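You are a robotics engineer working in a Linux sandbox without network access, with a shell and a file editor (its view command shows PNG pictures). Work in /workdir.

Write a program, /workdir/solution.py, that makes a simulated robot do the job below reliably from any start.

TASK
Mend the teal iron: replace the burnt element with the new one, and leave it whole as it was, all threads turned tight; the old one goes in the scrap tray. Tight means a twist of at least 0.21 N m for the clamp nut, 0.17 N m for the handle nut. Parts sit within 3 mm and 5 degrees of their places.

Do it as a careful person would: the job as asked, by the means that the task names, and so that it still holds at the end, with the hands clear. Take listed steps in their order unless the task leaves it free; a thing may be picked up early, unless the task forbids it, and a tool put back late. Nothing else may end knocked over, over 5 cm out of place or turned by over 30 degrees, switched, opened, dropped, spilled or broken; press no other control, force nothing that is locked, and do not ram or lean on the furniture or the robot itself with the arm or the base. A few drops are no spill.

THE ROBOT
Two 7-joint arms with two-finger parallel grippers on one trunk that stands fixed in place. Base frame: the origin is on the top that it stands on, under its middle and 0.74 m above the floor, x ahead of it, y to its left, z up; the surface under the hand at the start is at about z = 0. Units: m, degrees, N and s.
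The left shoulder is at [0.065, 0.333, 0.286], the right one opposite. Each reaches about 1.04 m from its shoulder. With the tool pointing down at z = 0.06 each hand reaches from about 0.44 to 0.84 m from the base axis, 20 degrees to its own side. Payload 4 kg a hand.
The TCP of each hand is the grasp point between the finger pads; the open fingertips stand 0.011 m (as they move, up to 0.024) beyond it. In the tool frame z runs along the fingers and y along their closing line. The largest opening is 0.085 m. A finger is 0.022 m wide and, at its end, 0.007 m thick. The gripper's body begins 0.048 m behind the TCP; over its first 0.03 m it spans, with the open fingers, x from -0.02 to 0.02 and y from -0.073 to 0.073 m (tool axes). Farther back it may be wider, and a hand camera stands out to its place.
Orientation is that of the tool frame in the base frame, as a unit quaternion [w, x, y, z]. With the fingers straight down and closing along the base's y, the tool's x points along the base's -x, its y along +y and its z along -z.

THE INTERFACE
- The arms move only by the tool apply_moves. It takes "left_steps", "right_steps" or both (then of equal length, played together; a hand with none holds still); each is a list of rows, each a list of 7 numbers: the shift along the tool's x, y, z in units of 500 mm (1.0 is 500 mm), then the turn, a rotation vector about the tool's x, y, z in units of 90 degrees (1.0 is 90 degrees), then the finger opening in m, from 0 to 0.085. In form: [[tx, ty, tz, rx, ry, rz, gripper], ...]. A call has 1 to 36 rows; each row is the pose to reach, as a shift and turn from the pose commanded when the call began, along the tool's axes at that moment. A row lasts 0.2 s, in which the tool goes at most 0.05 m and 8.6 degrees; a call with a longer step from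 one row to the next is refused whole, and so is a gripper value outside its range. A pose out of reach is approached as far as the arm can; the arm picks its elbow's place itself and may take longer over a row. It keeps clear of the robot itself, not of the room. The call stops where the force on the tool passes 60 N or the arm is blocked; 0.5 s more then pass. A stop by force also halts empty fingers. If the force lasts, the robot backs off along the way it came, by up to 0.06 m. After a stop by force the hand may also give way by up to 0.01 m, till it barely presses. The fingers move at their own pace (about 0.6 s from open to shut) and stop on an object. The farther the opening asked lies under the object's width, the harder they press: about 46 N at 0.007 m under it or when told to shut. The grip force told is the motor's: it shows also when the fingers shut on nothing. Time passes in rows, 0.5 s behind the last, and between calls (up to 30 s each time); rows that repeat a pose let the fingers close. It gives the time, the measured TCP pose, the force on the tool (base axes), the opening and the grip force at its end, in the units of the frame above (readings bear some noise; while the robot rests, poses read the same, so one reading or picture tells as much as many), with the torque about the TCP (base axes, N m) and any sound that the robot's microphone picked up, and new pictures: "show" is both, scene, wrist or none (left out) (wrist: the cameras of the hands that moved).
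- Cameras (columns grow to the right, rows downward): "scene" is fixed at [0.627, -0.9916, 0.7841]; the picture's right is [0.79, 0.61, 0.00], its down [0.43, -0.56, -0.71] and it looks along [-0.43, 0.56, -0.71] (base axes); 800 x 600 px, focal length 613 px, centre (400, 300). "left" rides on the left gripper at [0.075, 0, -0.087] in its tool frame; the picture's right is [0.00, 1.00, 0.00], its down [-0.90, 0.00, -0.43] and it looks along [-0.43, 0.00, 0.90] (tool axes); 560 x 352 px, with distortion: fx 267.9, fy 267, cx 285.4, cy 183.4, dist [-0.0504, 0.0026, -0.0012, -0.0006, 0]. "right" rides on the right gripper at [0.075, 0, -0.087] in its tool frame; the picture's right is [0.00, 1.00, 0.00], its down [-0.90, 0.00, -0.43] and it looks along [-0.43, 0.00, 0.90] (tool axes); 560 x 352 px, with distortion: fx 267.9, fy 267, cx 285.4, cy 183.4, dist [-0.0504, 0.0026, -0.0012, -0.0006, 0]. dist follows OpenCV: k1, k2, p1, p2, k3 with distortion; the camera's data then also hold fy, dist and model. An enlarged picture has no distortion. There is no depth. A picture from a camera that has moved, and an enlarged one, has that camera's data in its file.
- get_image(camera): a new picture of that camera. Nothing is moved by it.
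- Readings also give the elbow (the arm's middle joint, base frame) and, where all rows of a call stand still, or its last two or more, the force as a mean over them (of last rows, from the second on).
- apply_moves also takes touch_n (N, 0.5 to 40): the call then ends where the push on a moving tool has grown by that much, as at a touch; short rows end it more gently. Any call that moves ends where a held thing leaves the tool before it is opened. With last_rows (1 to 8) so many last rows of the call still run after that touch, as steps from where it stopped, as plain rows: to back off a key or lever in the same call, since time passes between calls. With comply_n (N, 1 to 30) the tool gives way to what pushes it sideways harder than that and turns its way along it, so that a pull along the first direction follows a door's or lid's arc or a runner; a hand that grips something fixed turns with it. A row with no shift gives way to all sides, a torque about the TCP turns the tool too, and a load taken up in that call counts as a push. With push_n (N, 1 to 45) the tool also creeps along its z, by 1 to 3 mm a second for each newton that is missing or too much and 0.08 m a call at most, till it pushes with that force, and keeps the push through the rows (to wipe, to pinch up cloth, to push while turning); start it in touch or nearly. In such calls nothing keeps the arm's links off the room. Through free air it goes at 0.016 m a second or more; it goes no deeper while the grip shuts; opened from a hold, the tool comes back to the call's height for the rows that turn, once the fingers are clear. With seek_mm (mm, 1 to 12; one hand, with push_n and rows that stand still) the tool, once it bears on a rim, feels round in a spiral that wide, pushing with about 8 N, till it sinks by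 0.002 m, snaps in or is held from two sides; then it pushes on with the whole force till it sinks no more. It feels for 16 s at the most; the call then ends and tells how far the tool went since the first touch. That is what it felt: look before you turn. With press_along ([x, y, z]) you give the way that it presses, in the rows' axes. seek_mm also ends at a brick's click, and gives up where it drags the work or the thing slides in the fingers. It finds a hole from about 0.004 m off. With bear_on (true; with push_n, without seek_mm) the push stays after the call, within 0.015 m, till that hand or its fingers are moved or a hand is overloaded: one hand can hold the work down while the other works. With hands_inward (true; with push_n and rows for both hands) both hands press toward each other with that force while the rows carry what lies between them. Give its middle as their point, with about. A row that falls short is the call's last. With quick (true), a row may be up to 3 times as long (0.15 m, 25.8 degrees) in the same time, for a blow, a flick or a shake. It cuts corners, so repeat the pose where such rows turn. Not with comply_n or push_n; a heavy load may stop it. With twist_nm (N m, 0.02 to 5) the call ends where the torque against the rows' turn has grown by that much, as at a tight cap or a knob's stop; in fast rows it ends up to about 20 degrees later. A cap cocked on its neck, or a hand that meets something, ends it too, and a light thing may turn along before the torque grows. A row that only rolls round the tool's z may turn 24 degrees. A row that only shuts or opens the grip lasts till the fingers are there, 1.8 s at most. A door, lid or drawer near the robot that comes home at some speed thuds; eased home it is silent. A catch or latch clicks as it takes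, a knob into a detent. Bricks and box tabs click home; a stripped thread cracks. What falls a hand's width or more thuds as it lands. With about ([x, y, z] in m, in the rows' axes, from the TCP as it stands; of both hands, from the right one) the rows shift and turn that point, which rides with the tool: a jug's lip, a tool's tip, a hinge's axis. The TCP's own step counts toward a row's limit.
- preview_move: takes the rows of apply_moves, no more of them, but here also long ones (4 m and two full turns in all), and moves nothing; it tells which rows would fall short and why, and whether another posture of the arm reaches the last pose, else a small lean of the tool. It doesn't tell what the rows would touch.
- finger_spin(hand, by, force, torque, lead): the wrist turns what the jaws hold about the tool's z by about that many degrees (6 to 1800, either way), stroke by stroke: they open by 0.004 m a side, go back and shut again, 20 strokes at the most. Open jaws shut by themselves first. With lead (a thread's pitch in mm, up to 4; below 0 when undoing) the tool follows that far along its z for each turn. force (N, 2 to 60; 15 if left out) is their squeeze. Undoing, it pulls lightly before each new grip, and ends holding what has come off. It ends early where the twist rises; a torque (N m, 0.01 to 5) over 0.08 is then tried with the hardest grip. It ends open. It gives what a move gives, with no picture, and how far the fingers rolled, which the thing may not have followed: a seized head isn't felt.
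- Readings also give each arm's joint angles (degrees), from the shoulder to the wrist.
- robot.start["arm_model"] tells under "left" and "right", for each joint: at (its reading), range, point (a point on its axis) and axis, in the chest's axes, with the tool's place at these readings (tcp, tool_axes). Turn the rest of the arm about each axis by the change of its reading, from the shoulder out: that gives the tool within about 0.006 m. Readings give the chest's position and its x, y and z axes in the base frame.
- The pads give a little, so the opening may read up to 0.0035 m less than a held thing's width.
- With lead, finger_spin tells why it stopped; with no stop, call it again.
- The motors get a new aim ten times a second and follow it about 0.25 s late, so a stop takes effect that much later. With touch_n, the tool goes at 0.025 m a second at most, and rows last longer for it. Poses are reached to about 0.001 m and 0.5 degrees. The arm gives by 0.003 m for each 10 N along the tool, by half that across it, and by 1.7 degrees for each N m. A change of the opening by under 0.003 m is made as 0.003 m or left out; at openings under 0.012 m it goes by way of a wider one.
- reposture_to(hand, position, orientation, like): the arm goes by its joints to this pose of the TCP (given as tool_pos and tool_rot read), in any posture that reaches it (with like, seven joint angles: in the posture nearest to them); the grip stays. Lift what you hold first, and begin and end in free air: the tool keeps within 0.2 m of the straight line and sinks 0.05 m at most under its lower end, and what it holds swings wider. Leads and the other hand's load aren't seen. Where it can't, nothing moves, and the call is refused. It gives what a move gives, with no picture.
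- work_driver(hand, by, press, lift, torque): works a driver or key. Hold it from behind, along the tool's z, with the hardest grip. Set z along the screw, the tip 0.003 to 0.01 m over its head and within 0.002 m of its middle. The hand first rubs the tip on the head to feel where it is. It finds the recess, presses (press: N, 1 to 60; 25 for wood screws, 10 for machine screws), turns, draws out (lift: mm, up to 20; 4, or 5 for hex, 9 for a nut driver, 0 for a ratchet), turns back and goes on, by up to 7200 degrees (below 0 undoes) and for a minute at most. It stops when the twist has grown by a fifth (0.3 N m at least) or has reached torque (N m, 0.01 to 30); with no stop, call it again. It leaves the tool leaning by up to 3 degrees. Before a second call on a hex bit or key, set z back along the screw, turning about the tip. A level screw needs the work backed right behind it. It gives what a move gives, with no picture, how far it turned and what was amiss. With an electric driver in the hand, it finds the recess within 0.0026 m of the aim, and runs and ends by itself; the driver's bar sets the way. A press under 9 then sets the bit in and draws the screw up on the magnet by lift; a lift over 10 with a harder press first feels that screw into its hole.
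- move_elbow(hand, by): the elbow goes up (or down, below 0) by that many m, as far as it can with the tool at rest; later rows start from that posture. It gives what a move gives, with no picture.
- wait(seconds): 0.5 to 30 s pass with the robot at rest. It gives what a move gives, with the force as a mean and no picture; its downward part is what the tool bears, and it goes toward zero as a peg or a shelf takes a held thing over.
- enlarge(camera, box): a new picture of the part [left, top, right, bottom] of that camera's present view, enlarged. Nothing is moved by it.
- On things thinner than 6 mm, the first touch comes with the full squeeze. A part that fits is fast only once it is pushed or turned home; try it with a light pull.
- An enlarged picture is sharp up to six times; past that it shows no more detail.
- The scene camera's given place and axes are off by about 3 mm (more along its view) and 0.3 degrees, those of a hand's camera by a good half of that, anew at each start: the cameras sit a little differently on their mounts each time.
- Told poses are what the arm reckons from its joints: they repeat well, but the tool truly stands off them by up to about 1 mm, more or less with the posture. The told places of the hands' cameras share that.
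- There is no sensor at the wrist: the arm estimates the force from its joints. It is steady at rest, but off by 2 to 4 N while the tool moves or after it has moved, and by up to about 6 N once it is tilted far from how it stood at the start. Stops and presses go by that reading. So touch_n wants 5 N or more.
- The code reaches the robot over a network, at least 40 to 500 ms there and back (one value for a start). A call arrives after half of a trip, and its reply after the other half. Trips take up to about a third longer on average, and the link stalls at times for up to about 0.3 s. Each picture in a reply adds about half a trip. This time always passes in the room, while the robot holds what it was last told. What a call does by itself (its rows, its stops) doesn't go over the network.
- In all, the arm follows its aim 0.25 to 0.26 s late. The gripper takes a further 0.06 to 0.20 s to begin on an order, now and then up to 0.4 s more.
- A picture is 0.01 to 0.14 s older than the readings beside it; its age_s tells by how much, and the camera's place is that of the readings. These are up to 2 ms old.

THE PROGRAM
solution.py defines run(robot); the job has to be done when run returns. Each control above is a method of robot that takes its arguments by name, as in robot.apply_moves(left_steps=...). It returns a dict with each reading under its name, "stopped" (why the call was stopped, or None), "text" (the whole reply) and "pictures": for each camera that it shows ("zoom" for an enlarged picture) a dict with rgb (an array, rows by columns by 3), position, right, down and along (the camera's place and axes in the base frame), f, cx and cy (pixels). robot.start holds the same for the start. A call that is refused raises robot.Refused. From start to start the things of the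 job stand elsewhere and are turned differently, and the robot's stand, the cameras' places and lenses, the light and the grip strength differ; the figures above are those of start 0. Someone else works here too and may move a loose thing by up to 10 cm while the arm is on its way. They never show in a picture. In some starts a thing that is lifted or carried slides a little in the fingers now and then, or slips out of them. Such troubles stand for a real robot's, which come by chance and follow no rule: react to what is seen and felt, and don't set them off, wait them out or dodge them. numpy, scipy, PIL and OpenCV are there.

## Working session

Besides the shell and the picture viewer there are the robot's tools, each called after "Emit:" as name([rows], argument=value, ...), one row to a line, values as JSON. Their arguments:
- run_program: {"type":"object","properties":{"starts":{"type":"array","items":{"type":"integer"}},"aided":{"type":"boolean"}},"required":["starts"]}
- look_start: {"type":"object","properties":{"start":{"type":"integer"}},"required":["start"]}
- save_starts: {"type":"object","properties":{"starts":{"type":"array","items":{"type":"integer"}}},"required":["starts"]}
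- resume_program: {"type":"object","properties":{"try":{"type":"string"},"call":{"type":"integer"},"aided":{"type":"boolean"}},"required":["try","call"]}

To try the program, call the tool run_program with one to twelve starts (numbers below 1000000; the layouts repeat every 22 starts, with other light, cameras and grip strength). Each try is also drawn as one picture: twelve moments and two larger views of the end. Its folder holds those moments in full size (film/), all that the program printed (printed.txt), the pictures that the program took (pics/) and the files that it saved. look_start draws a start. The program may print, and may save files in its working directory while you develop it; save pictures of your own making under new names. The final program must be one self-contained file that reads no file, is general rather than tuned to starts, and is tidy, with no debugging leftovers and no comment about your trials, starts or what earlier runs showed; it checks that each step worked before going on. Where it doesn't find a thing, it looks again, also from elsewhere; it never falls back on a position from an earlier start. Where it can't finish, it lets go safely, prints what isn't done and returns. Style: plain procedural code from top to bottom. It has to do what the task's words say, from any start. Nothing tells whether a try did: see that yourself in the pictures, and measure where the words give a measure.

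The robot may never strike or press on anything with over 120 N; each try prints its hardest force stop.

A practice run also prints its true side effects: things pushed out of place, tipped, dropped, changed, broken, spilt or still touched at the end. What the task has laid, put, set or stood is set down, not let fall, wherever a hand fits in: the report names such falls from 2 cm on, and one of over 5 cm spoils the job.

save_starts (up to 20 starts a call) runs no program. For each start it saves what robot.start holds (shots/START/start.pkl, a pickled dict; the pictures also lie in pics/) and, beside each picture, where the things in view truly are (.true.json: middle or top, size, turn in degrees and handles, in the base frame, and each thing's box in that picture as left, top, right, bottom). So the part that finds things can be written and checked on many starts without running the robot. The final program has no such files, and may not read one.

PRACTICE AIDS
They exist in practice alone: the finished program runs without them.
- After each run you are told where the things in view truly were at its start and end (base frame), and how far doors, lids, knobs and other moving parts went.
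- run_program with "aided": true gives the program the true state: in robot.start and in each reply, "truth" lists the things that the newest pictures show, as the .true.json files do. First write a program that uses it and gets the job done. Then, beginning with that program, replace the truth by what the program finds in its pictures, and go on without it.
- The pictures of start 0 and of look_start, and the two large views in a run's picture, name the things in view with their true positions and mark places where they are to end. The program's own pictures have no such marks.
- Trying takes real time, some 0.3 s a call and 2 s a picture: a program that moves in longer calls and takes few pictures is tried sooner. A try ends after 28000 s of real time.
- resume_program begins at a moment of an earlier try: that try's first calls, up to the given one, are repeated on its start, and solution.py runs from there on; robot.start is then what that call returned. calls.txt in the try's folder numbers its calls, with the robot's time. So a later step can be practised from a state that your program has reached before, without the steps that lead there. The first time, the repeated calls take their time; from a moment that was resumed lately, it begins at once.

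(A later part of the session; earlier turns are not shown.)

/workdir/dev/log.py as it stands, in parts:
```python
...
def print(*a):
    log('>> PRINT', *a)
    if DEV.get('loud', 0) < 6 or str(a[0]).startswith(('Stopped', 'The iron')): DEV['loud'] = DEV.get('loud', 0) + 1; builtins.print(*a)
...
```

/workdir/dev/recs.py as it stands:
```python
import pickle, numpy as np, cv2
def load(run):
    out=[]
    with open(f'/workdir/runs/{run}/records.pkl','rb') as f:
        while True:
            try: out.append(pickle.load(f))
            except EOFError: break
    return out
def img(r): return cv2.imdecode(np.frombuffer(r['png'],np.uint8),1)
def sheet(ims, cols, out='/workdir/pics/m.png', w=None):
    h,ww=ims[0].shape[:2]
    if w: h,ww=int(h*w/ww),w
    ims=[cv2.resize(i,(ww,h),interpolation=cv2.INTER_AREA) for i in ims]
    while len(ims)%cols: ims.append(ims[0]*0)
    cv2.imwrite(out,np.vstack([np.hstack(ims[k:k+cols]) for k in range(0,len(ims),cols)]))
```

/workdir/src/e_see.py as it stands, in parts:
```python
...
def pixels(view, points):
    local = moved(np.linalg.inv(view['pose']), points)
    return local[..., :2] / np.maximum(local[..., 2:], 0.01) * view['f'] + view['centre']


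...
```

Emit:
run_program(starts=[55,58,59,60,61,65,62,66], aided=true)

```text
start 55: the program ran to its end; ended at 2123 s after 627 calls; force stops 0; side effects: none; picture: runs/042_start55/film.png
truly, at the start (base frame, m): new element middle [0.354, -0.084, 0.012], turned -38.0 degrees; iron hood middle [0.487, -0.274, 0.039], turned 135.0 degrees; iron handle middle [0.489, -0.277, 0.091], turned 135.0 degrees; heat knob middle [0.489, -0.277, 0.069], turned 135.0 degrees; handle nut middle [0.53, -0.317, 0.127], turned 135.0 degrees; handle nut middle [0.449, -0.237, 0.127], turned 135.0 degrees; scrap tray top [0.62, -0.469, 0.004], turned 107.0 degrees; leaflet middle [0.344, -0.555, 0.133], turned 139.0 degrees; soleplate middle [0.481, -0.269, 0.07], turned 135.0 degrees; blue reel middle [0.262, 0.092, 0.021], turned -45.0 degrees; scrap tray middle [0.62, -0.469, 0.011], turned 107.0 degrees; reel pin middle [0.205, -0.057, 0.044], turned -45.0 degrees
truly, at the end (base frame, m): new element middle [0.488, -0.274, 0.028], turned 136.0 degrees; iron hood middle [0.486, -0.272, 0.039], turned 136.0 degrees; iron handle middle [0.487, -0.275, 0.091], turned 136.0 degrees; heat knob middle [0.489, -0.276, 0.069], turned 136.0 degrees; handle nut middle [0.53, -0.315, 0.127], turned 114.0 degrees; handle nut middle [0.448, -0.236, 0.127], turned 115.0 degrees; burnt element middle [0.62, -0.47, 0.016], turned 17.0 degrees; scrap tray top [0.62, -0.469, 0.004], turned 107.0 degrees
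The iron is mended.

start 58: the program ran to its end; ended at 2057 s after 671 calls; force stops 0; side effects: none; picture: runs/042_start58/film.png
truly, at the start (base frame, m): new element middle [0.344, -0.024, 0.012], turned -153.0 degrees; iron hood middle [0.486, -0.275, 0.039], turned 135.0 degrees; iron handle middle [0.489, -0.278, 0.091], turned 135.0 degrees; heat knob middle [0.489, -0.278, 0.069], turned 135.0 degrees; handle nut middle [0.529, -0.318, 0.127], turned 135.0 degrees; handle nut middle [0.449, -0.238, 0.127], turned 135.0 degrees; scrap tray top [0.629, -0.431, 0.004], turned 126.0 degrees; leaflet middle [0.353, -0.568, 0.133], turned 146.0 degrees; soleplate middle [0.481, -0.27, 0.07], turned 135.0 degrees; scrap tray middle [0.629, -0.431, 0.011], turned 126.0 degrees; blue reel middle [0.261, 0.091, 0.021], turned -45.0 degrees; reel pin middle [0.205, -0.057, 0.044], turned -45.0 degrees; yellow reel middle [0.208, 0.038, 0.021], turned -45.0 degrees
truly, at the end (base frame, m): new element middle [0.486, -0.275, 0.028], turned 135.0 degrees; iron hood middle [0.485, -0.273, 0.039], turned 134.0 degrees; iron handle middle [0.489, -0.276, 0.091], turned 134.0 degrees; heat knob middle [0.488, -0.277, 0.069], turned 135.0 degrees; handle nut middle [0.394, -0.114, 0.013], turned 178.0 degrees; handle nut middle [0.448, -0.236, 0.127], turned 130.0 degrees; burnt element middle [0.629, -0.432, 0.016], turned 36.0 degrees; scrap tray top [0.629, -0.431, 0.004], turned 126.0 degrees; reel pin middle [0.205, -0.057, 0.044], turned -45.0 degrees; soleplate middle [0.48, -0.269, 0.07], turned 134.0 degrees; reel pin middle [0.169, -0.022, 0.044], turned -45.0 degrees; yellow reel middle [0.208, 0.038, 0.021], turned -45.0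 degrees; blue reel middle [0.261, 0.091, 0.021], turned -45.0 degrees; reel pin middle [0.134, 0.014, 0.044], turned -45.0 degrees; reel pin middle [0.099, 0.049, 0.044], turned -45.0 degrees; green reel middle [0.155, 0.091, 0.021], turned -45.0 degrees
Trying again, as the handle has slipped out of the fingers.
Trying again, as the fingers did not close on the rear nut.
Trying again, as the rear nut has slipped out of the fingers.
Stopped, as the rear nut has no way to the iron. Not done: fit the rear nut.

start 59: the program ran to its end; ended at 2552 s after 889 calls; force stops 0; side effects: none; picture: runs/042_start59/film.png
truly, at the start (base frame, m): new element middle [0.233, -0.271, 0.012], turned -151.0 degrees; iron hood middle [0.15, -0.538, 0.039], turned 90.0 degrees; iron handle middle [0.15, -0.542, 0.091], turned 90.0 degrees; heat knob middle [0.15, -0.542, 0.069], turned 90.0 degrees; handle nut middle [0.15, -0.599, 0.127], turned 90.0 degrees; handle nut middle [0.15, -0.485, 0.127], turned 90.0 degrees; scrap tray top [0.193, -0.788, 0.004], turned 86.0 degrees; grip pillar middle [0.07, -0.93, 0.023], turned -90.0 degrees; scrap tray middle [0.193, -0.788, 0.011], turned 86.0 degrees; brass nut middle [0.14, -0.93, 0.007], turned -90.0 degrees; cockerel latch middle [0.24, -0.94, 0.037], turned 90.0 degrees; wooden grip middle [-0.015, -0.965, 0.012], turned 90.0 degrees; grip pillar middle [0.07, -1.0, 0.023], turned -90.0 degrees; brass nut middle [0.14, -1.0, 0.007], turned -90.0 degrees; soleplate middle [0.15, -0.531, 0.07], turned 90.0 degrees; leaflet middle [-0.177, -0.546, 0.133], turned 100.0 degrees
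truly, at the end (base frame, m): new element middle [0.152, -0.539, 0.027], turned 90.0 degrees; iron hood middle [0.152, -0.54, 0.039], turned 90.0 degrees; iron handle middle [0.151, -0.543, 0.091], turned 90.0 degrees; heat knob middle [0.151, -0.543, 0.069], turned 84.0 degrees; handle nut middle [0.151, -0.6, 0.127], turned 70.0 degrees; handle nut middle [0.151, -0.486, 0.127], turned 64.0 degrees; burnt element middle [0.193, -0.79, 0.016], turned 176.0 degrees; scrap tray top [0.193, -0.788, 0.004], turned 86.0 degrees
Trying again, as the new element has slipped out of the fingers.
Trying again, as the new element has slid in the fingers.
Trying again, as the hood has slid in the fingers.
The iron is mended.

start 60: the program ran to its end; ended at 2480 s after 920 calls; force stops 0; side effects: none; picture: runs/042_start60/film.png
truly, at the start (base frame, m): new element middle [0.243, -0.248, 0.012], turned 17.0 degrees; iron hood middle [0.15, -0.538, 0.039], turned 90.0 degrees; iron handle middle [0.15, -0.542, 0.091], turned 90.0 degrees; heat knob middle [0.15, -0.542, 0.069], turned 90.0 degrees; handle nut middle [0.15, -0.599, 0.127], turned 90.0 degrees; handle nut middle [0.15, -0.485, 0.127], turned 90.0 degrees; scrap tray top [0.152, -0.799, 0.004], turned 112.0 degrees; soleplate middle [0.15, -0.531, 0.07], turned 90.0 degrees; scrap tray middle [0.152, -0.799, 0.011], turned 112.0 degrees; grip pillar middle [0.07, -0.93, 0.023], turned -90.0 degrees; red reel middle [0.25, -0.045, 0.021], turned -90.0 degrees; yellow bobbin middle [0.26, 0.025, 0.006], turned -90.0 degrees; blue reel middle [0.25, -0.12, 0.021], turned -90.0 degrees; brass nut middle [0.14, -0.93, 0.007], turned -90.0 degrees; cockerel latch middle [0.24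, -0.94, 0.037], turned 90.0 degrees; leaflet middle [-0.185, -0.421, 0.133], turned 97.0 degrees
truly, at the end (base frame, m): iron hood middle [0.149, -0.538, 0.039], turned 89.0 degrees; iron handle middle [0.148, -0.542, 0.091], turned 89.0 degrees; heat knob middle [0.149, -0.542, 0.069], turned 89.0 degrees; handle nut middle [0.148, -0.599, 0.127], turned 73.0 degrees; handle nut middle [0.15, -0.485, 0.127], turned 66.0 degrees; burnt element middle [0.151, -0.797, 0.016], turned -159.0 degrees; scrap tray top [0.152, -0.799, 0.004], turned 112.0 degrees
Trying again, as the plate has slid in the fingers.
Trying again, as the plate has slipped out of the fingers.
Trying again, as the plate has slid in the fingers.
The iron is mended.

start 61: the program ran to its end; ended at 2153 s after 729 calls; force stops 0; side effects: none; picture: runs/042_start61/film.png
truly, at the start (base frame, m): new element middle [0.269, -0.297, 0.012], turned 79.0 degrees; iron hood middle [0.15, -0.538, 0.039], turned 90.0 degrees; iron handle middle [0.15, -0.542, 0.091], turned 90.0 degrees; heat knob middle [0.15, -0.542, 0.069], turned 90.0 degrees; handle nut middle [0.15, -0.599, 0.127], turned 90.0 degrees; handle nut middle [0.15, -0.485, 0.127], turned 90.0 degrees; scrap tray top [0.146, -0.774, 0.004], turned 105.0 degrees; blue reel middle [0.25, -0.12, 0.021], turned -90.0 degrees; red reel middle [0.25, -0.045, 0.021], turned -90.0 degrees; scrap tray middle [0.146, -0.774, 0.011], turned 105.0 degrees; soleplate middle [0.15, -0.531, 0.07], turned 90.0 degrees; yellow bobbin middle [0.26, 0.025, 0.006], turned -90.0 degrees; yellow reel middle [0.175, -0.12, 0.021], turned -90.0 degrees; green reel middle [0.175, -0.045, 0.021], turned -90.0 degrees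; grip pillar middle [0.07, -0.93, 0.023], turned -90.0 degrees; brass nut middle [0.14, -0.93, 0.007], turned -90.0 degrees
truly, at the end (base frame, m): new element middle [0.15, -0.539, 0.027], turned 89.0 degrees; iron hood middle [0.15, -0.537, 0.039], turned 89.0 degrees; iron handle middle [0.15, -0.544, 0.091], turned 89.0 degrees; heat knob middle [0.149, -0.543, 0.069], turned 90.0 degrees; handle nut middle [0.149, -0.6, 0.127], turned 62.0 degrees; handle nut middle [0.15, -0.486, 0.127], turned 57.0 degrees; burnt element middle [0.147, -0.777, 0.016], turned 15.0 degrees; scrap tray top [0.146, -0.774, 0.004], turned 105.0 degrees
The iron is mended.

start 65: the program ran to its end; ended at 2250 s after 673 calls; force stops 0; side effects: none; picture: runs/042_start65/film.png
truly, at the start (base frame, m): new element middle [0.468, -0.088, 0.012], turned -43.0 degrees; iron hood middle [0.486, -0.275, 0.039], turned 135.0 degrees; iron handle middle [0.489, -0.277, 0.091], turned 135.0 degrees; heat knob middle [0.489, -0.277, 0.069], turned 135.0 degrees; handle nut middle [0.529, -0.318, 0.127], turned 135.0 degrees; handle nut middle [0.449, -0.237, 0.127], turned 135.0 degrees; scrap tray top [0.629, -0.468, 0.004], turned 154.0 degrees; leaflet middle [0.308, -0.506, 0.133], turned 135.0 degrees; scrap tray middle [0.629, -0.468, 0.011], turned 154.0 degrees; soleplate middle [0.481, -0.269, 0.07], turned 135.0 degrees; blue reel middle [0.261, 0.092, 0.021], turned -45.0 degrees; grip pillar middle [0.707, -0.608, 0.023], turned -45.0 degrees; reel pin middle [0.205, -0.057, 0.044], turned -45.0 degrees; wooden grip middle [0.672, -0.693, 0.012], turned 135.0 degrees
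truly, at the end (base frame, m): new element middle [0.488, -0.277, 0.028], turned 135.0 degrees; iron hood middle [0.487, -0.276, 0.039], turned 135.0 degrees; iron handle middle [0.489, -0.28, 0.091], turned 135.0 degrees; heat knob middle [0.49, -0.278, 0.069], turned 128.0 degrees; handle nut middle [0.53, -0.318, 0.127], turned 103.0 degrees; handle nut middle [0.45, -0.238, 0.127], turned 109.0 degrees; burnt element middle [0.632, -0.469, 0.016], turned 65.0 degrees; scrap tray top [0.629, -0.468, 0.004], turned 154.0 degrees
Trying again, as the handle has slipped out of the fingers.
Trying again, as the plate has slipped out of the fingers.
The iron is mended.

start 62: the program ran to its end; ended at 2179 s after 654 calls; force stops 0; side effects: none; picture: runs/042_start62/film.png
truly, at the start (base frame, m): new element middle [0.185, 0.045, 0.012], turned -177.0 degrees; iron hood middle [0.2, -0.238, 0.039], turned 90.0 degrees; iron handle middle [0.2, -0.242, 0.091], turned 90.0 degrees; heat knob middle [0.2, -0.242, 0.069], turned 90.0 degrees; handle nut middle [0.2, -0.299, 0.127], turned 90.0 degrees; handle nut middle [0.2, -0.185, 0.127], turned 90.0 degrees; scrap tray top [0.225, -0.49, 0.004], turned 104.0 degrees; cockerel latch middle [0.29, -0.64, 0.037], turned 90.0 degrees; scrap tray middle [0.225, -0.49, 0.011], turned 104.0 degrees; blue reel middle [0.3, 0.18, 0.021], turned -90.0 degrees; soleplate middle [0.2, -0.231, 0.07], turned 90.0 degrees; hinge pin middle [0.29, -0.72, 0.012], turned 90.0 degrees; reel pin middle [0.155, 0.115, 0.044], turned -90.0 degrees; yellow reel middle [0.225, 0.18, 0.021], turned -90.0 degrees
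truly, at the end (base frame, m): iron hood middle [0.199, -0.235, 0.039], turned 89.0 degrees; iron handle middle [0.198, -0.241, 0.091], turned 89.0 degrees; heat knob middle [0.199, -0.24, 0.069], turned 89.0 degrees; handle nut middle [0.199, -0.297, 0.127], turned 65.0 degrees; handle nut middle [0.2, -0.183, 0.127], turned 72.0 degrees; burnt element middle [0.225, -0.491, 0.016], turned -166.0 degrees; scrap tray top [0.225, -0.49, 0.004], turned 104.0 degrees
Trying again, as the new element has slipped out of the fingers.
Trying again, as the hood has slipped out of the fingers.
The iron is mended.

start 66: the program ran to its end; ended at 2513 s after 840 calls; force stops 0; side effects: none; picture: runs/042_start66/film.png
truly, at the start (base frame, m): new element middle [0.24, -0.272, 0.012], turned 48.0 degrees; iron hood middle [0.15, -0.538, 0.039], turned 90.0 degrees; iron handle middle [0.15, -0.542, 0.091], turned 90.0 degrees; heat knob middle [0.15, -0.542, 0.069], turned 90.0 degrees; handle nut middle [0.15, -0.599, 0.127], turned 90.0 degrees; handle nut middle [0.15, -0.485, 0.127], turned 90.0 degrees; scrap tray top [0.176, -0.749, 0.004], turned 99.0 degrees; leaflet middle [-0.17, -0.553, 0.133], turned 99.0 degrees; soleplate middle [0.15, -0.531, 0.07], turned 90.0 degrees; scrap tray middle [0.176, -0.749, 0.011], turned 99.0 degrees; red reel middle [0.25, -0.045, 0.021], turned -90.0 degrees; grip pillar middle [0.07, -0.93, 0.023], turned -90.0 degrees; blue reel middle [0.25, -0.12, 0.021], turned -90.0 degrees; yellow bobbin middle [0.26, 0.025, 0.006], turned -90.0 degrees; brass nut middle [0.14, -0.93, 0.007], turned -90.0 degrees
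truly, at the end (base frame, m): new element middle [0.149, -0.54, 0.027], turned 90.0 degrees; iron hood middle [0.148, -0.539, 0.039], turned 89.0 degrees; iron handle middle [0.148, -0.541, 0.091], turned 89.0 degrees; heat knob middle [0.149, -0.543, 0.069], turned 90.0 degrees; handle nut middle [0.149, -0.6, 0.127], turned 67.0 degrees; handle nut middle [0.15, -0.486, 0.127], turned 72.0 degrees; burnt element middle [0.173, -0.748, 0.016], turned 9.0 degrees; scrap tray top [0.176, -0.749, 0.004], turned 99.0 degrees
The iron is mended.
```

```bash
cd /workdir; cat /tmp/offline.txt | cut -c1-170 | grep -c . ; grep FAIL /tmp/offline.txt | cut -c1-220; grep -B8 -A30 "PRINT Trying again, as the rear nut has slipped" runs/042_start58/log.txt | sed 's/F\[.*w0/w0/; s/q\[[^]]*\]//; s/  */ /g' | cut -c1-200; cat > /tmp/k.py <<'E'
exec(open('/workdir/dev/see.py').read())
for run in ('042_start59','042_start65','041_start52','041_start57'):
    last=None; o=[]
    for r in load(run):
        y=[t['yaw'] for t in r['truth'] if t['name']=='heat knob']
        if y and y[0]!=last: last=y[0]; o.append((r['n'],r['kind'],r['name'],y[0]))
    print(run,o)
R=load('042_start58'); sheet([img(r) for r in R[-6:]],3,w=420); print([(r['kind'],[t for t in r['truth'] if t['name']=='handle nut']) for r in R[-1:]])
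E
python /tmp/k.py
```

```text
44
seed 11: 21 32s spots 5s handle:r l-0 t0(-0.04,-0.13,0) new ele:r l12 t178 MOVED plate(0.04,0.16,0) FAILED the plate has no way to the iron
612 [1938] r repos0 {'like': [35.0, 23.0, -0.0, 106.0, 0.0, 52.0, -50.0]} p[0.3936, -0.0971, 0.1701] a[-15.1, -0.1, 179.9] w0.038 
613 [1938] r apply1 p[0.394, -0.0974, 0.17] a[-15.2, -0.0, 179.9] w0.038 
@@ sighted rear nut #79 0s True scores [0.63] [ 0.3954 -0.0968 0. 135.0637 0. 0. ] moved 1.4 err [0.4 1.2 0. ] yaw 0.0 tilt 0
615 [1940] r apply1 p[0.395, -0.0973, 0.1701] a[-15.2, -0.0, 179.9] w0.038 
616 [1946] r apply8 {'touch_n': 6} p[0.3955, -0.0964, 0.0264] a[-15.2, -0.0, 179.9] w0.038 
617 [1948] r apply1 p[0.3955, -0.0964, 0.0267] a[-14.7, -0.0, 179.9] w0.0248 
## [1948] lift rear nut
618 [1950] r apply8 {'touch_n': 10} p[0.3958, -0.0964, 0.0624] a[-14.7, -0.1, 179.9] w0.0 row 2 (right hand): the held thing left the tool 
>> PRINT Trying again, as the rear nut has slipped out of the fingers.
## [1950] free_hands
619 [1951] r apply1 p[0.3957, -0.0964, 0.0624] a[-14.7, -0.0, 179.9] w0.012 
620 [1953] r apply6 p[0.396, -0.0967, 0.1702] a[-14.7, -0.1, 179.9] w0.012 
621 [1954] r repos0 {'like': [36.0, 14.0, -0.0, 95.0, 7.0, 63.0, -38.0]} p[0.4411, -0.0966, 0.2876] a[-0.0, -10.4, 180.1] w0.012 
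622 [1956] r apply1 p[0.441, -0.0966, 0.2869] a[-0.0, -10.4, 180.1] w0.0851 
626 [1965] r repos0 {'like': [33.0, 15.0, -0.0, 93.0, -11.0, 71.0, 90.0]} p[0.3731, -0.0564, 0.2867] a[119.8, -10.3, 180.3] w0.0851 
627 [1966] r apply1 p[0.3731, -0.0565, 0.2868] a[119.7, -10.3, 180.3] w0.0851 
631 [1976] r repos0 {'like': [-20.0, 0.0, 0.0, 55.0, 0.0, 100.0, 0.0]} p[0.4246, -0.462, 0.6062] a[-19.8, -25.2, 179.9] w0.0851 
632 [1980] l repos0 {'like': [50.0, 33.0, 0.0, 66.0, -10.0, 78.0, 71.0]} p[0.3727, -0.1364, 0.2869] a[-119.9, -10.3, 180.1] w0.0851 
633 [1981] l apply1 p[0.373, -0.136, 0.2873] a[-119.9, -10.4, 180.1] w0.0851 
637 [1986] r repos0 {'like': [-20.0, 0.0, 0.0, 55.0, 0.0, 100.0, 0.0]} p[0.4249, -0.4619, 0.6059] a[-19.7, -25.1, 179.9] w0.0851 
638 [1988] l repos0 {'like': [56.0, 40.0, 0.0, 54.0, -9.0, 82.0, 65.0]} p[0.3533, -0.2042, 0.2874] a[-119.9, -10.3, 180.1] w0.0851 
639 [1989] l apply1 p[0.3536, -0.2039, 0.2876] a[-119.9, -10.4, 180.1] w0.0851 
643 [1997] l repos0 {'like': [-10.0, 0.0, 0.0, 55.0, 0.0, 100.0, 0.0]} p[0.442, 0.3952, 0.6064] a[10.1, -24.8, 180.0] w0.0851 
644 [2002] r repos0 {'like': [13.0, 29.0, -0.0, 72.0, -11.0, 77.0, 80.0]} p[0.5598, -0.1612, 0.287] a[90.0, -10.3, 179.9] w0.0851 
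645 [2003] r apply1 p[0.5603, -0.1599, 0.2869] a[89.9, -10.3, 179.8] w0.0851 
@@ locate rear nut #95 14s None scores [0.0, 0.51, 0.31, 0.0, 0.48, 0.53, 0.27, 0.29, 0.35, 0.26, 0.29, 0.07] [ 0.391 -0.1167 0. 135.2953 0. 0. ] moved 41.5 err [-3. -2.7 -6. ] yaw 0.0 tilt 90
## [2003] plan_route rear nut iron
 -> 0.5s {'keys': [[0.391, -0.117, 0.027, 105.295, 0.0, 180.0], [0.528, -0.317, 0.153, 105.295, 0.0, 180.0]], 'cost': 0.564}
## [2003] attempt rear nut
650 [2010] r repos0 {'like': [5.0, 26.0, 5.0, 90.0, -2.0, 64.0, 106.0]} p[0.528, -0.3169, 0.2132] a[105.0, -0.1, 179.7] w0.0851 
651 [2011] r apply1 p[0.5282, -0.3166, 0.2127] a[105.7, -0.1, 180.1] w0.0384 
@@ sighted sole #96 0s True scores [0.52] [ 0.4892 -0.2762 0. 134.2713 0. 0. ] moved 0.8 err [ 1.5 0.6 -0. ] yaw 0.3 tilt 0
## [2011] approach rear nut
653 [2014] r repos0 {'like': [33.0, 21.0, 0.0, 108.0, 0.0, 51.0, 73.0]} p[0.3907, -0.1162, 0.1705] a[105.5, 0.2, 180.0] w0.0384 
654 [2016] r apply1 p[0.391, -0.1165, 0.1703] a[105.5, -0.0, 180.2] w0.0384 
@@ sighted rear nut #97 0s False scores [0.18] [ 0.391 -0.1167 0. 135.2953 0. 0. ] moved 0.0 err [-3. -2.7 -6. ] yaw 0.0 tilt 90
656 [2018] r repos0 {'like': [31.0, 13.0, -0.0, 96.0, -11.0, 71.0, 93.0]} p[0.3681, -0.0769, 0.2878] a[120.0, -10.6, 179.9] w0.0389 
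657 [2019] r apply1 p[0.3681, -0.0772, 0.2866] a[119.9, -10.6, 180.0] w0.0851 
661 [2035] r repos0 {'like': [33.0, 15.0, 0.0, 94.0, 5.0, 81.0, -154.0]} p[0.3678, -0.1561, 0.2871] a[-120.1, -10.4, 179.8] w0.0851 
042_start59 [(1, 'find_iron', 'sole', 90.0), (240, 'sighted', 'knob', 180.0), (715, 'sighted', 'sole', 84.0), (772, 'sighted', 'front nut', 83.0)]
042_start65 [(1, 'find_iron', 'sole', 135.0), (526, 'sighted', 'sole', 129.0), (611, 'sighted', 'sole', 128.0)]
041_start52 [(1, 'find_iron', 'sole', 90.0), (73, 'sighted', 'rear nut', 89.0), (93, 'sighted', 'rear nut', 90.0), (577, 'locate', 'knob', 93.0), (693, 'sighted', 'sole', 92.0)]
041_start57 [(1, 'find_iron', 'sole', 90.0), (119, 'sighted', 'rear nut', 89.0), (155, 'sighted', 'front nut', 90.0), (687, 'sighted', 'sole', 89.0)]
[('locate', [{'name': 'handle nut', 'centre': [0.394, -0.114, 0.013], 'size': [0.025, 0.025, 0.014], 'yaw': 178.0, 'tilt': 90, 'foot_top_z': [-0.005, 0.03]}, {'name': 'handle nut', 'centre': [0.448, -0.236, 0.127], 'size': [0.025, 0.025, 0.014], 'yaw': 130.0, 'tilt': 0, 'foot_top_z': [0.12, 0.134]}])]
```

View /workdir/pics/m.png

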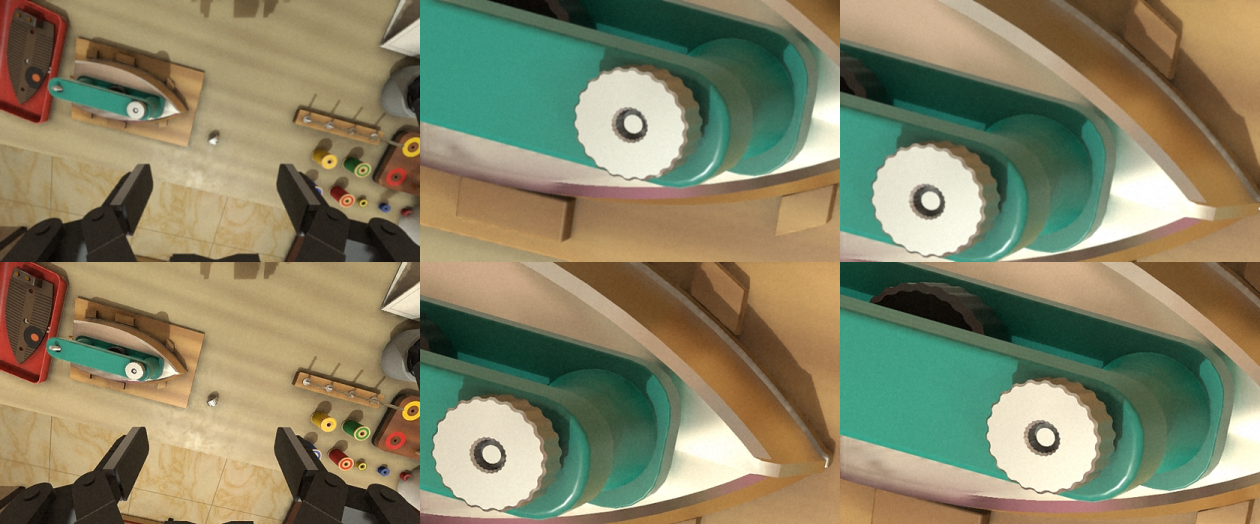

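```bash
cd /workdir; cat > /tmp/k.py <<'E'
exec(open('/workdir/dev/see.py').read())
R=load('042_start58'); P=np.array([[0.394,-0.114,0.013]]); ims=[]
for k,r in enumerate(R):
    if k>=79 and r['view']['f']>600:
        at=pixels(r['view'],P)[0]
        if (at>40).all() and (at<r['view']['size']-40).all(): ims.append(img(r)); print(k,r['kind'],r['view']['f'])
sheet(ims[:12],3,w=420)
E
python /tmp/k.py; grep "@@ locate rear\|PRINT\|plan_route\|^ *->" runs/042_start58/log.txt | tail -12 | cut -c1-220
```

```text
80 locate 1577.1
81 locate 1577.1
83 locate 1577.1
84 locate 1577.1
87 locate 1582.1
89 locate 1574.8
90 locate 1588.5
92 locate 1467.5
93 locate 1530.0
96 sighted 1380.9
98 locate 1579.6
99 locate 1606.9
>> PRINT Trying again, as the fingers did not close on the rear nut.
@@ locate rear nut #77 1s None scores [0.85, 0.62, 0.85, 0.61, 0.71, 0.71] [  0.394   -0.0972   0.     135.0637   0.       0.    ] moved 59.0 err [-1.   0.8  0. ] yaw 0.0 tilt 0
## [1923] plan_route rear nut iron
   -> 0.6s {'keys': [[0.394, -0.097, 0.027, -14.936, 0.0, 180.0], [0.529, -0.317, 0.153, -14.936, 0.0, 180.0]], 'cost': 0.034}
>> PRINT Trying again, as the rear nut has slipped out of the fingers.
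@@ locate rear nut #95 14s None scores [0.0, 0.51, 0.31, 0.0, 0.48, 0.53, 0.27, 0.29, 0.35, 0.26, 0.29, 0.07] [  0.391   -0.1167   0.     135.2953   0.       0.    ] moved 41.5 err [-3.  -2.7 -6. ] yaw 0.0 tilt 90
## [2003] plan_route rear nut iron
   -> 0.5s {'keys': [[0.391, -0.117, 0.027, 105.295, 0.0, 180.0], [0.528, -0.317, 0.153, 105.295, 0.0, 180.0]], 'cost': 0.564}
@@ locate rear nut #106 8s None scores [0.4, 0.06, 0.0, 0.67, 0.41, 0.0, 0.5, 0.4, 0.43, 0.0, 0.5, 0.36] [  0.4384  -0.2355   0.046  135.2953   0.       0.    ] moved 135.9 err [ -9.6   0.5 -74. ] yaw 0.0 tilt 0
## [2054] plan_route rear nut iron
   -> 1.8s None
>> PRINT Stopped, as the rear nut has no way to the iron. Not done: fit the rear nut.
```

View /workdir/pics/m.png

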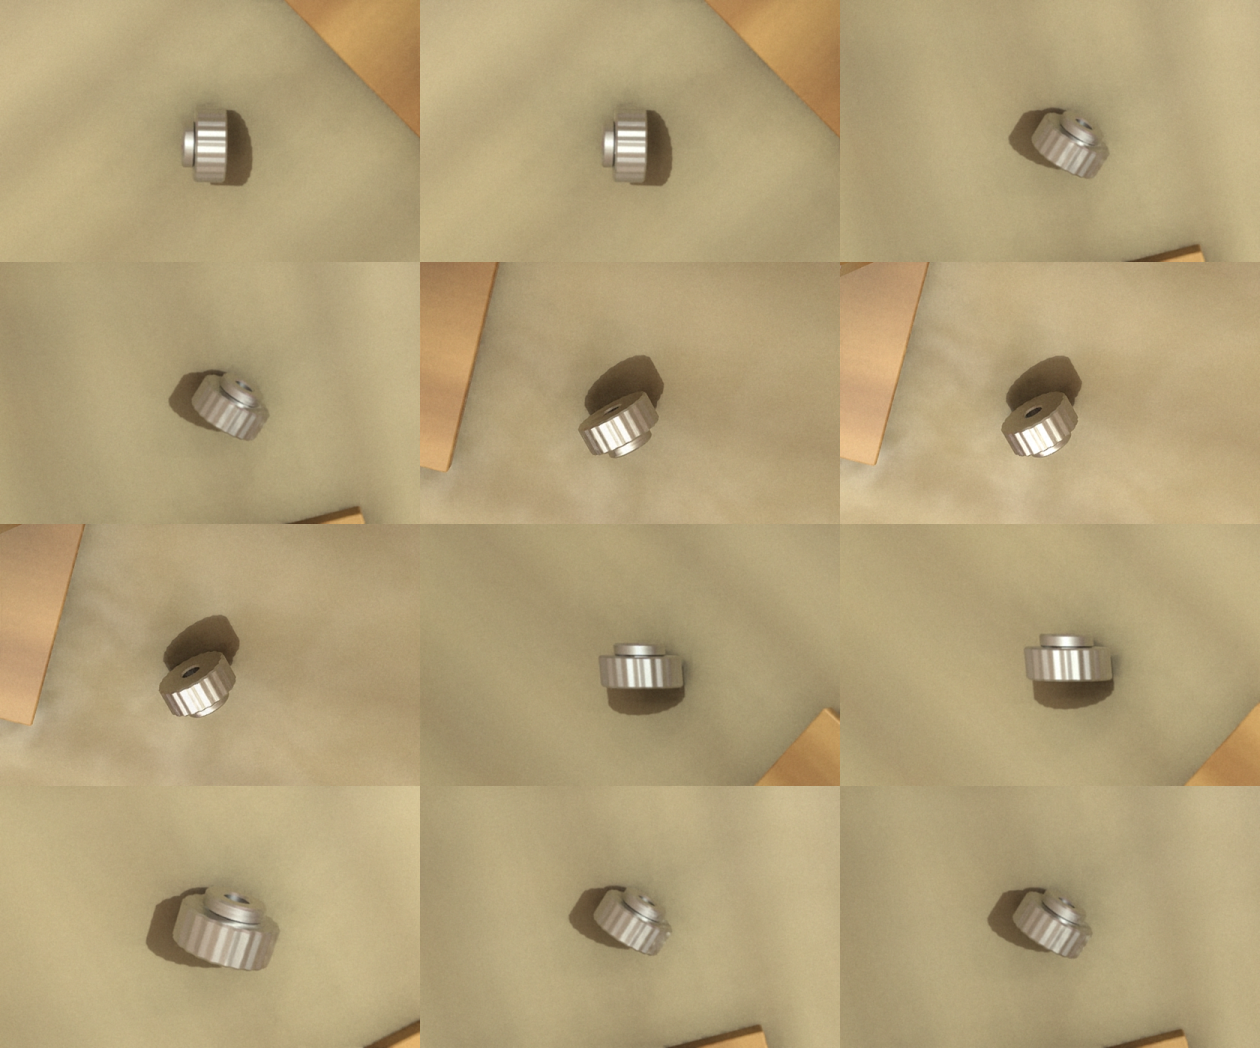

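```bash
cd /workdir; for r in runs/03[3-9]_* runs/04[12]_*; do grep -B2 -A22 "PRINT.*slipped out" $r/log.txt | grep "held thing\|@@ locate\|slipped" | sed 's/a\[.*w0/w0/; s/q\[[^]]*\]//; s/  */ /g; s/scores \[.*, \([0-9.]*, [0-9.]*\)\]/s[\1]/; s/(.* hand): the held.*//; s/>> PRINT//; s/has slipped.*//' | tr '\n' ' ' | sed "s/\([0-9]* \[[0-9]*\] [lr] ap\)/\n${r#runs/} \1/g" | cut -c1-250; done | grep .
```

```text
033_start24 211 [587] l apply5 {'touch_n': 10} p[0.201, -0.3433, 0.1609] w0.0 row 3   the handle  
033_start24 663 [1591] l apply8 {'touch_n': 10} p[0.3399, -0.1108, 0.1006] w0.0185 row 3   the hood  
033_start28 631 [1751] r apply8 {'touch_n': 10} p[0.2499, -0.7736, 0.1066] w0.0 row 3   the handle  
033_start30 730 [1746] l apply8 {'touch_n': 10} p[0.0893, -0.1332, 0.2042] w0.0316 row 8   the hood  
 the front nut  @@ locate front nut #32 2s None s[0.56, 0.25] [ 0.1334 -0.0203 0. 89.9191 0. 0. ] moved 166.4 err [-6.6 1.7 0. ] yaw 0.0 tilt 0 
037_start18 225 [715] l apply8 {'touch_n': 10} p[0.1994, -0.2409, 0.1175] w0.0148 row 3   the hood  @@ locate hood #42 7s None s[0.68, 0.67] [ 0.1991 -0.2414 0.0144 90.6784 0. 0. ] moved 44.3 err [ 0. 0.6 -1.6] yaw 0.7 tilt 0 
037_start24 185 [544] l apply2 {'touch_n': 10} p[0.2046, -0.3925, 0.1873] w0.0 row 2   the rear nut  @@ locate rear nut #44 5s None s[0.35, 0.78] [ 0.2013 -0.3955 0.1262 89.5787 0. 0. ] moved 32.7 err [0.3 0.5 0.2] yaw 0.0 tilt 0 
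038_start44 332 [1112] r apply8 {'touch_n': 10} p[0.1494, -0.5409, 0.1115] w0.0021 row 3   Trying again, as the hood  @@ locate hood #63 11s None s[0.72, 0.66] [ 0.151 -0.5381 0.0141 88.8051 0. 0. ] moved 37.8 err [-0.9 1.9 -1.9] yaw -0.2 tilt 0 
038_start44 474 [1530] r apply8 {'touch_n': 10} p[-0.0004, -0.63, 0.0644] w0.0 row 2   Trying again, as the new element  @@ locate new element #82 15s None s[0.74, 0.74] [-0.0011 -0.5537 0. 89.2045 0. 0. ] moved 35.4 err [-1.1 0.8 -0.5] yaw 0.2 tilt 
042_start58 171 [646] r apply5 {'touch_n': 10} p[0.4919, -0.2765, 0.1589] w0.0 row 2   Trying again, as the handle  @@ locate handle #33 26s None s[0.22, 0.75] [ 0.4925 -0.2759 0.061 134.5933 0. 0. ] moved 38.1 err [ 1.5 1.1 -1. ] yaw -0.4 tilt 0 
042_start58 618 [1950] r apply8 {'touch_n': 10} p[0.3958, -0.0964, 0.0624] w0.0 row 2   Trying again, as the rear nut  @@ locate rear nut #95 14s None s[0.29, 0.07] [ 0.391 -0.1167 0. 135.2953 0. 0. ] moved 41.5 err [-3. -2.7 -6. ] yaw 0.0 tilt 90 
042_start59 365 [1189] r apply8 {'touch_n': 10} p[0.3061, -0.2323, 0.0816] w0.0 row 3   Trying again, as the new element  @@ locate new element #60 11s None s[0.18, 0.35] [ 0.2441 -0.2675 0. -152.5771 0. 0. ] moved 53.5 err [ 0.9 0.3 -0.5] yaw -0.6 t
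042_start60 443 [1302] r apply6 p[0.1674, -0.5523, 0.1804] w0.0 row 6   Trying again, as the plate  @@ locate plate #73 8s None scores [0.47, 0.51, 0.77, 0.48, 0.77, 0.52, 0.77, 0.77, 0.5, 0.77, 0.43, -0.2] [ 0.2385 -0.5459 0.006 91.0544 -1.9861 17.9
042_start62 328 [1146] r apply8 {'touch_n': 10} p[0.2721, 0.0484, 0.1157] w0.0 row 5   Trying again, as the new element  @@ locate new element #52 10s None s[0.65, 0.51] [ 0.1969 0.0445 0. -177.4506 0. 0. ] moved 87.8 err [-1.6 -0.6 -0.5] yaw -0.5 ti
042_start62 454 [1531] l apply8 {'touch_n': 10} p[0.0486, -0.1341, 0.1185] w0.0 row 4   Trying again, as the hood  @@ locate hood #66 12s None s[0.51, 0.43] [ 0.0509 -0.1365 0. 55.4438 0. 0. ] moved 60.2 err [1.2 0.8 0. ] yaw 0.4 tilt 0 
042_start65 172 [646] r apply6 p[0.5547, -0.2445, 0.2182] w0.0 row 4   Trying again, as the handle  @@ locate handle #33 28s None s[0.34, 0.25] [ 0.5933 -0.1891 0.058 149.5711 0. -180. ] moved 174.0 err [ 2.3 -2.1 -2. ] yaw 0.6 tilt 179 
042_start65 327 [1170] r apply6 {'touch_n': 10} p[0.4971, -0.2875, 0.1168] w0.0 row 3   Trying again, as the plate  @@ locate plate #53 8s None s[0.5, 0.81] [ 0.4904 -0.2798 0.0189 134.273 0. 0. ] moved 78.3 err [ 2. -2.3 -0.6] yaw 0.3 tilt 0 
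```

```bash
cd /workdir; for r in 042_start59 042_start65 042_start55; do echo == $r; grep -A36 "## .*bring knob iron" runs/$r/log.txt | grep -v "^##" | sed 's/F\[.*w0/w0/; s/q\[[^]]*\]//; s/  */ /g' | cut -c1-170 | head -26; done; grep -c . /tmp/offline.txt; grep FAIL /tmp/offline.txt | cut -c1-200
```

```text
== 042_start59
 -> 0.1s {'keys': [[0.0, -0.674, 0.025, -29.782, 0.0, 180.0], [0.15, -0.544, 0.087, -120.061, 0.0, 180.0]], 'cost': 1.69}
689 [1962] r repos0 {'like': [-50.0, 2.0, 18.0, 135.0, -1.0, 44.0, -51.0]} p[0.1491, -0.5443, 0.1697] a[-120.2, 0.1, 180.1] w0.0547 
690 [1964] r apply1 p[0.1491, -0.5443, 0.1696] a[-120.2, 0.1, 180.1] w0.0488 
@@ sighted sole #103 0s True scores [0.69] [ 0.1497 -0.5443 0. 89.9649 0. 0. ] moved 0.2 err [ 0.7 -2.3 -0. ] yaw -0.0 tilt 0
692 [1971] r repos0 {'like': [-100.0, 16.0, -0.0, 116.0, 0.0, 48.0, 70.0]} p[0.0004, -0.6741, 0.1696] a[-29.7, 0.0, 180.1] w0.0488 
693 [1972] r apply1 p[0.0005, -0.674, 0.1697] a[-29.7, 0.0, 180.1] w0.0488 
@@ sighted knob #104 0s True scores [0.73] [ 0.0005 -0.674 0. -179.7818 0. 0. ] moved 0.0 err [ 0.5 -1. 0. ] yaw 0.0 tilt 0
695 [1973] r apply1 p[0.0005, -0.674, 0.1697] a[-29.7, 0.0, 180.1] w0.0488 
696 [1980] r apply8 {'touch_n': 6} p[0.0, -0.6738, 0.0245] a[-29.7, 0.0, 180.1] w0.0488 
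697 [1981] r apply1 p[0.0003, -0.674, 0.0255] a[-29.7, 0.0, 180.1] w0.036 
698 [1985] r apply5 {'touch_n': 10} p[0.0004, -0.6738, 0.1236] a[-29.7, 0.0, 180.1] w0.036 
699 [1989] r apply14 p[0.1494, -0.5439, 0.1233] a[-119.7, -0.1, 179.9] w0.0356 
@@ check_hold knob #104 0s False scores [] [ 0.1494 -0.5439 0.0982 90.2572 0.0571 0.0994] moved 298.9 err [-0.6 -0.9 -1.8] yaw 0.0 tilt 0
700 [1990] r apply4 p[0.1495, -0.5439, 0.1032] a[-120.2, 0.1, 179.9] w0.0356 
701 [1991] r apply2 p[0.1504, -0.5448, 0.1031] a[-119.7, 0.1, 179.9] w0.0356 
702 [1992] r apply2 p[0.1494, -0.5439, 0.1032] a[-119.7, -0.1, 180.4] w0.0356 
703 [1993] r apply2 p[0.1496, -0.5441, 0.1031] a[-119.7, 0.1, 179.9] w0.0356 
704 [1995] r apply7 {'touch_n': 6} p[0.149, -0.5443, 0.0871] a[-119.7, 0.1, 179.9] w0.0356 row 7 (right hand): TOUCH 
705 [1996] r apply1 p[0.1499, -0.5451, 0.087] a[-119.7, 0.1, 179.9] w0.0488 
706 [1997] r apply3 p[0.1501, -0.5445, 0.1127] a[-119.7, -0.1, 179.9] w0.0488 
707 [1999] r apply1 p[0.15, -0.5444, 0.1125] a[-119.7, -0.1, 179.9] w0.0 
708 [2001] r apply9 {'touch_n': 6} p[0.1498, -0.5443, 0.1014] a[-119.7, 0.1, 179.9] w0.0 row 8 (right hand): TOUCH 
709 [2002] r apply5 {'push_n': 45} p[0.1493, -0.5442, 0.1002] a[-119.7, -0.1, 180.1] w0.0 ['heard: snap']
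710 [2003] r apply1 p[0.1493, -0.5442, 0.1004] a[-119.7, 0.1, 179.9] w0.0 
711 [2005] r apply1 p[0.1494, -0.5441, 0.1005] a[-119.7, 0.1, 179.9] w0.0481 
712 [2006] r apply4 p[0.1502, -0.5445, 0.1579] a[-119.7, -0.1, 179.9] w0.0481 
== 042_start65
 -> 0.2s {'keys': [[0.491, -0.478, 0.025, 135.184, 0.0, 180.0], [0.49, -0.28, 0.087, 136.168, 0.0, 180.0]], 'cost': 0.019}
499 [1668] r apply1 p[0.4904, -0.2802, 0.1699] a[136.1, 0.1, 180.0] w0.0488 
@@ sighted sole #74 0s True scores [0.63] [ 0.4903 -0.28 0. 136.2409 0. 0. ] moved 0.3 err [ 1.4 -2.4 -0. ] yaw 0.2 tilt 0
501 [1671] r repos0 {'like': [-19.0, 28.0, -0.0, 97.0, 0.0, 55.0, 154.0]} p[0.4902, -0.478, 0.17] a[135.1, 0.0, 180.0] w0.0488 
502 [1672] r apply1 p[0.4903, -0.4777, 0.1702] a[135.1, 0.0, 180.0] w0.0488 
@@ sighted knob #75 0s True scores [0.71] [ 0.49 -0.4774 0. 135.1844 0. 0. ] moved 0.7 err [ 1. -2.4 0. ] yaw 0.0 tilt 0
504 [1674] r apply1 p[0.4903, -0.4777, 0.1701] a[135.1, 0.0, 180.0] w0.0488 
505 [1680] r apply8 {'touch_n': 6} p[0.4899, -0.477, 0.025] a[135.2, 0.0, 180.0] w0.0488 
506 [1681] r apply1 p[0.49, -0.4768, 0.0253] a[135.2, 0.0, 180.0] w0.036 
507 [1686] r apply5 {'touch_n': 10} p[0.4896, -0.4769, 0.1233] a[135.2, 0.0, 180.0] w0.0356 
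508 [1688] r apply8 p[0.4907, -0.2799, 0.1232] a[136.0, 0.0, 179.7] w0.0356 
@@ check_hold knob #75 0s False scores [] [ 0.4908 -0.2798 0.0981 135.9503 0.0203 -0.2554] moved 221.1 err [ 0.8 -0.8 -0.9] yaw 0.0 tilt 0
509 [1690] r apply4 p[0.4894, -0.2804, 0.1028] a[136.1, 0.0, 180.0] w0.0356 
510 [1691] r apply2 p[0.4906, -0.2797, 0.1026] a[136.1, -0.0, 179.9] w0.0356 
511 [1692] r apply2 p[0.4904, -0.2795, 0.1041] a[136.1, 0.3, 180.4] w0.0356 
512 [1693] r apply2 p[0.4901, -0.2808, 0.1028] a[136.1, 0.0, 180.0] w0.0356 
513 [1694] r apply7 {'touch_n': 6} p[0.4906, -0.2799, 0.0943] a[136.1, 0.0, 180.0] w0.0356 row 5 (right hand): TOUCH 
514 [1696] r apply5 {'touch_n': 6} p[0.4901, -0.2799, 0.0877] a[136.1, -0.0, 179.9] w0.0356 row 5 (right hand): TOUCH 
515 [1697] r apply1 p[0.49, -0.2806, 0.0878] a[136.1, -0.0, 179.9] w0.0476 
516 [1698] r apply3 p[0.4903, -0.2792, 0.1122] a[136.1, -0.0, 179.9] w0.0476 
517 [1700] r apply1 p[0.4903, -0.2792, 0.1121] a[136.1, -0.0, 179.9] w0.0 
518 [1702] r apply9 {'touch_n': 6} p[0.4904, -0.2795, 0.102] a[136.1, 0.0, 180.0] w0.0 row 8 (right hand): TOUCH 
519 [1704] r apply5 {'push_n': 45} p[0.4903, -0.2791, 0.1009] a[135.8, -0.0, 179.9] w0.0 ['heard: snap']
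520 [1705] r apply1 p[0.4904, -0.2791, 0.101] a[135.8, -0.0, 179.9] w0.0 
521 [1707] r apply1 p[0.4905, -0.2792, 0.1006] a[136.0, -0.0, 179.9] w0.0476 
522 [1708] r apply4 p[0.49, -0.2802, 0.1508] a[135.8, -0.5, 180.2] w0.0476 
== 042_start55
 -> 0.2s {'keys': [[0.675, -0.333, 0.025, -45.176, 0.0, 180.0], [0.489, -0.276, 0.087, -44.789, 0.0, 180.0]], 'cost': 0.607}
453 [1550] r apply1 p[0.4884, -0.2764, 0.1697] a[-45.0, -0.0, 180.3] w0.0483 
@@ sighted sole #61 0s True scores [0.44] [ 0.488 -0.2755 0. 135.0142 0. 0. ] moved 0.9 err [ 0.2 0.3 -0. ] yaw 0.0 tilt 0
455 [1553] r repos0 {'like': [-0.0, 48.0, 0.0, 58.0, 0.0, 74.0, -45.0]} p[0.6748, -0.333, 0.1693] a[-45.2, 0.1, 180.1] w0.0483 
456 [1554] r apply1 p[0.6751, -0.3333, 0.1698] a[-45.0, -0.0, 180.3] w0.0483 
@@ sighted knob #62 0s True scores [0.71] [ 0.6751 -0.3333 0. 134.8238 0. 0. ] moved 0.2 err [ 1.1 -0.3 0. ] yaw 0.0 tilt 0
458 [1555] r apply1 p[0.6751, -0.3333, 0.1697] a[-45.0, -0.0, 180.3] w0.0483 
459 [1562] r apply8 {'touch_n': 6} p[0.6757, -0.3332, 0.0244] a[-45.0, 0.0, 180.1] w0.0483 
460 [1563] r apply1 p[0.6757, -0.3333, 0.0254] a[-45.0, -0.0, 180.3] w0.0361 
461 [1568] r apply5 {'touch_n': 10} p[0.6746, -0.3334, 0.1228] a[-45.0, -0.0, 180.3] w0.0361 
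462 [1571] r apply10 p[0.4883, -0.2758, 0.1232] a[-45.2, -0.0, 180.3] w0.0361 
@@ check_hold knob #62 0s False scores [] [ 0.4884 -0.2757 0.0981 134.822 0.0178 -0.2557] moved 218.7 err [ 0.4 -0.7 0.1] yaw 0.0 tilt 0
463 [1572] r apply4 p[0.4886, -0.2755, 0.1028] a[-45.0, 0.0, 180.1] w0.0361 
464 [1574] r apply2 p[0.4876, -0.2752, 0.1033] a[-45.0, 0.1, 179.4] w0.0361 
465 [1575] r apply2 p[0.4876, -0.2754, 0.1031] a[-45.0, -0.2, 180.3] w0.0361 
466 [1576] r apply2 p[0.4884, -0.276, 0.1032] a[-45.0, 0.3, 180.0] w0.0361 
467 [1578] r apply8 {'touch_n': 6} p[0.4886, -0.2767, 0.0889] a[-45.0, 0.3, 180.0] w0.0361 row 8 (right hand): TOUCH 
468 [1579] r apply1 p[0.4884, -0.2764, 0.0887] a[-45.0, 0.3, 180.0] w0.0475 
469 [1580] r apply3 p[0.4877, -0.2756, 0.1122] a[-45.0, 0.3, 180.0] w0.0475 
470 [1582] r apply1 p[0.4877, -0.2759, 0.1119] a[-45.0, 0.3, 180.0] w0.0 
471 [1584] r apply9 {'touch_n': 6} p[0.4883, -0.2755, 0.1017] a[-45.0, 0.3, 180.0] w0.0 row 9 (right hand): TOUCH 
472 [1586] r apply5 {'push_n': 45} p[0.4883, -0.2757, 0.1001] a[-45.1, -0.0, 180.3] w0.0 ['heard: snap']
473 [1587] r apply1 p[0.4884, -0.2756, 0.1002] a[-45.0, -0.1, 179.8] w0.0 
474 [1589] r apply1 p[0.4883, -0.2756, 0.0998] a[-45.0, 0.0, 179.7] w0.0479 
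475 [1590] r apply3 p[0.4876, -0.2755, 0.1505] a[-45.1, 0.3, 179.5] w0.0479 
 -> 0.1s {'keys': [[0.583, -0.185, 0.06, -44.897, 0.0, 180.0], [0.488, -0.276, 0.122, -44.986, 0.0, 180.0]], 'cost': 0.004}
44
seed 11: 21 32s spots 5s handle:r l-0 t0(-0.04,-0.13,0) new ele:r l12 t178 MOVED plate(0.04,0.16,0) FAILED the plate has no way to the iron
```

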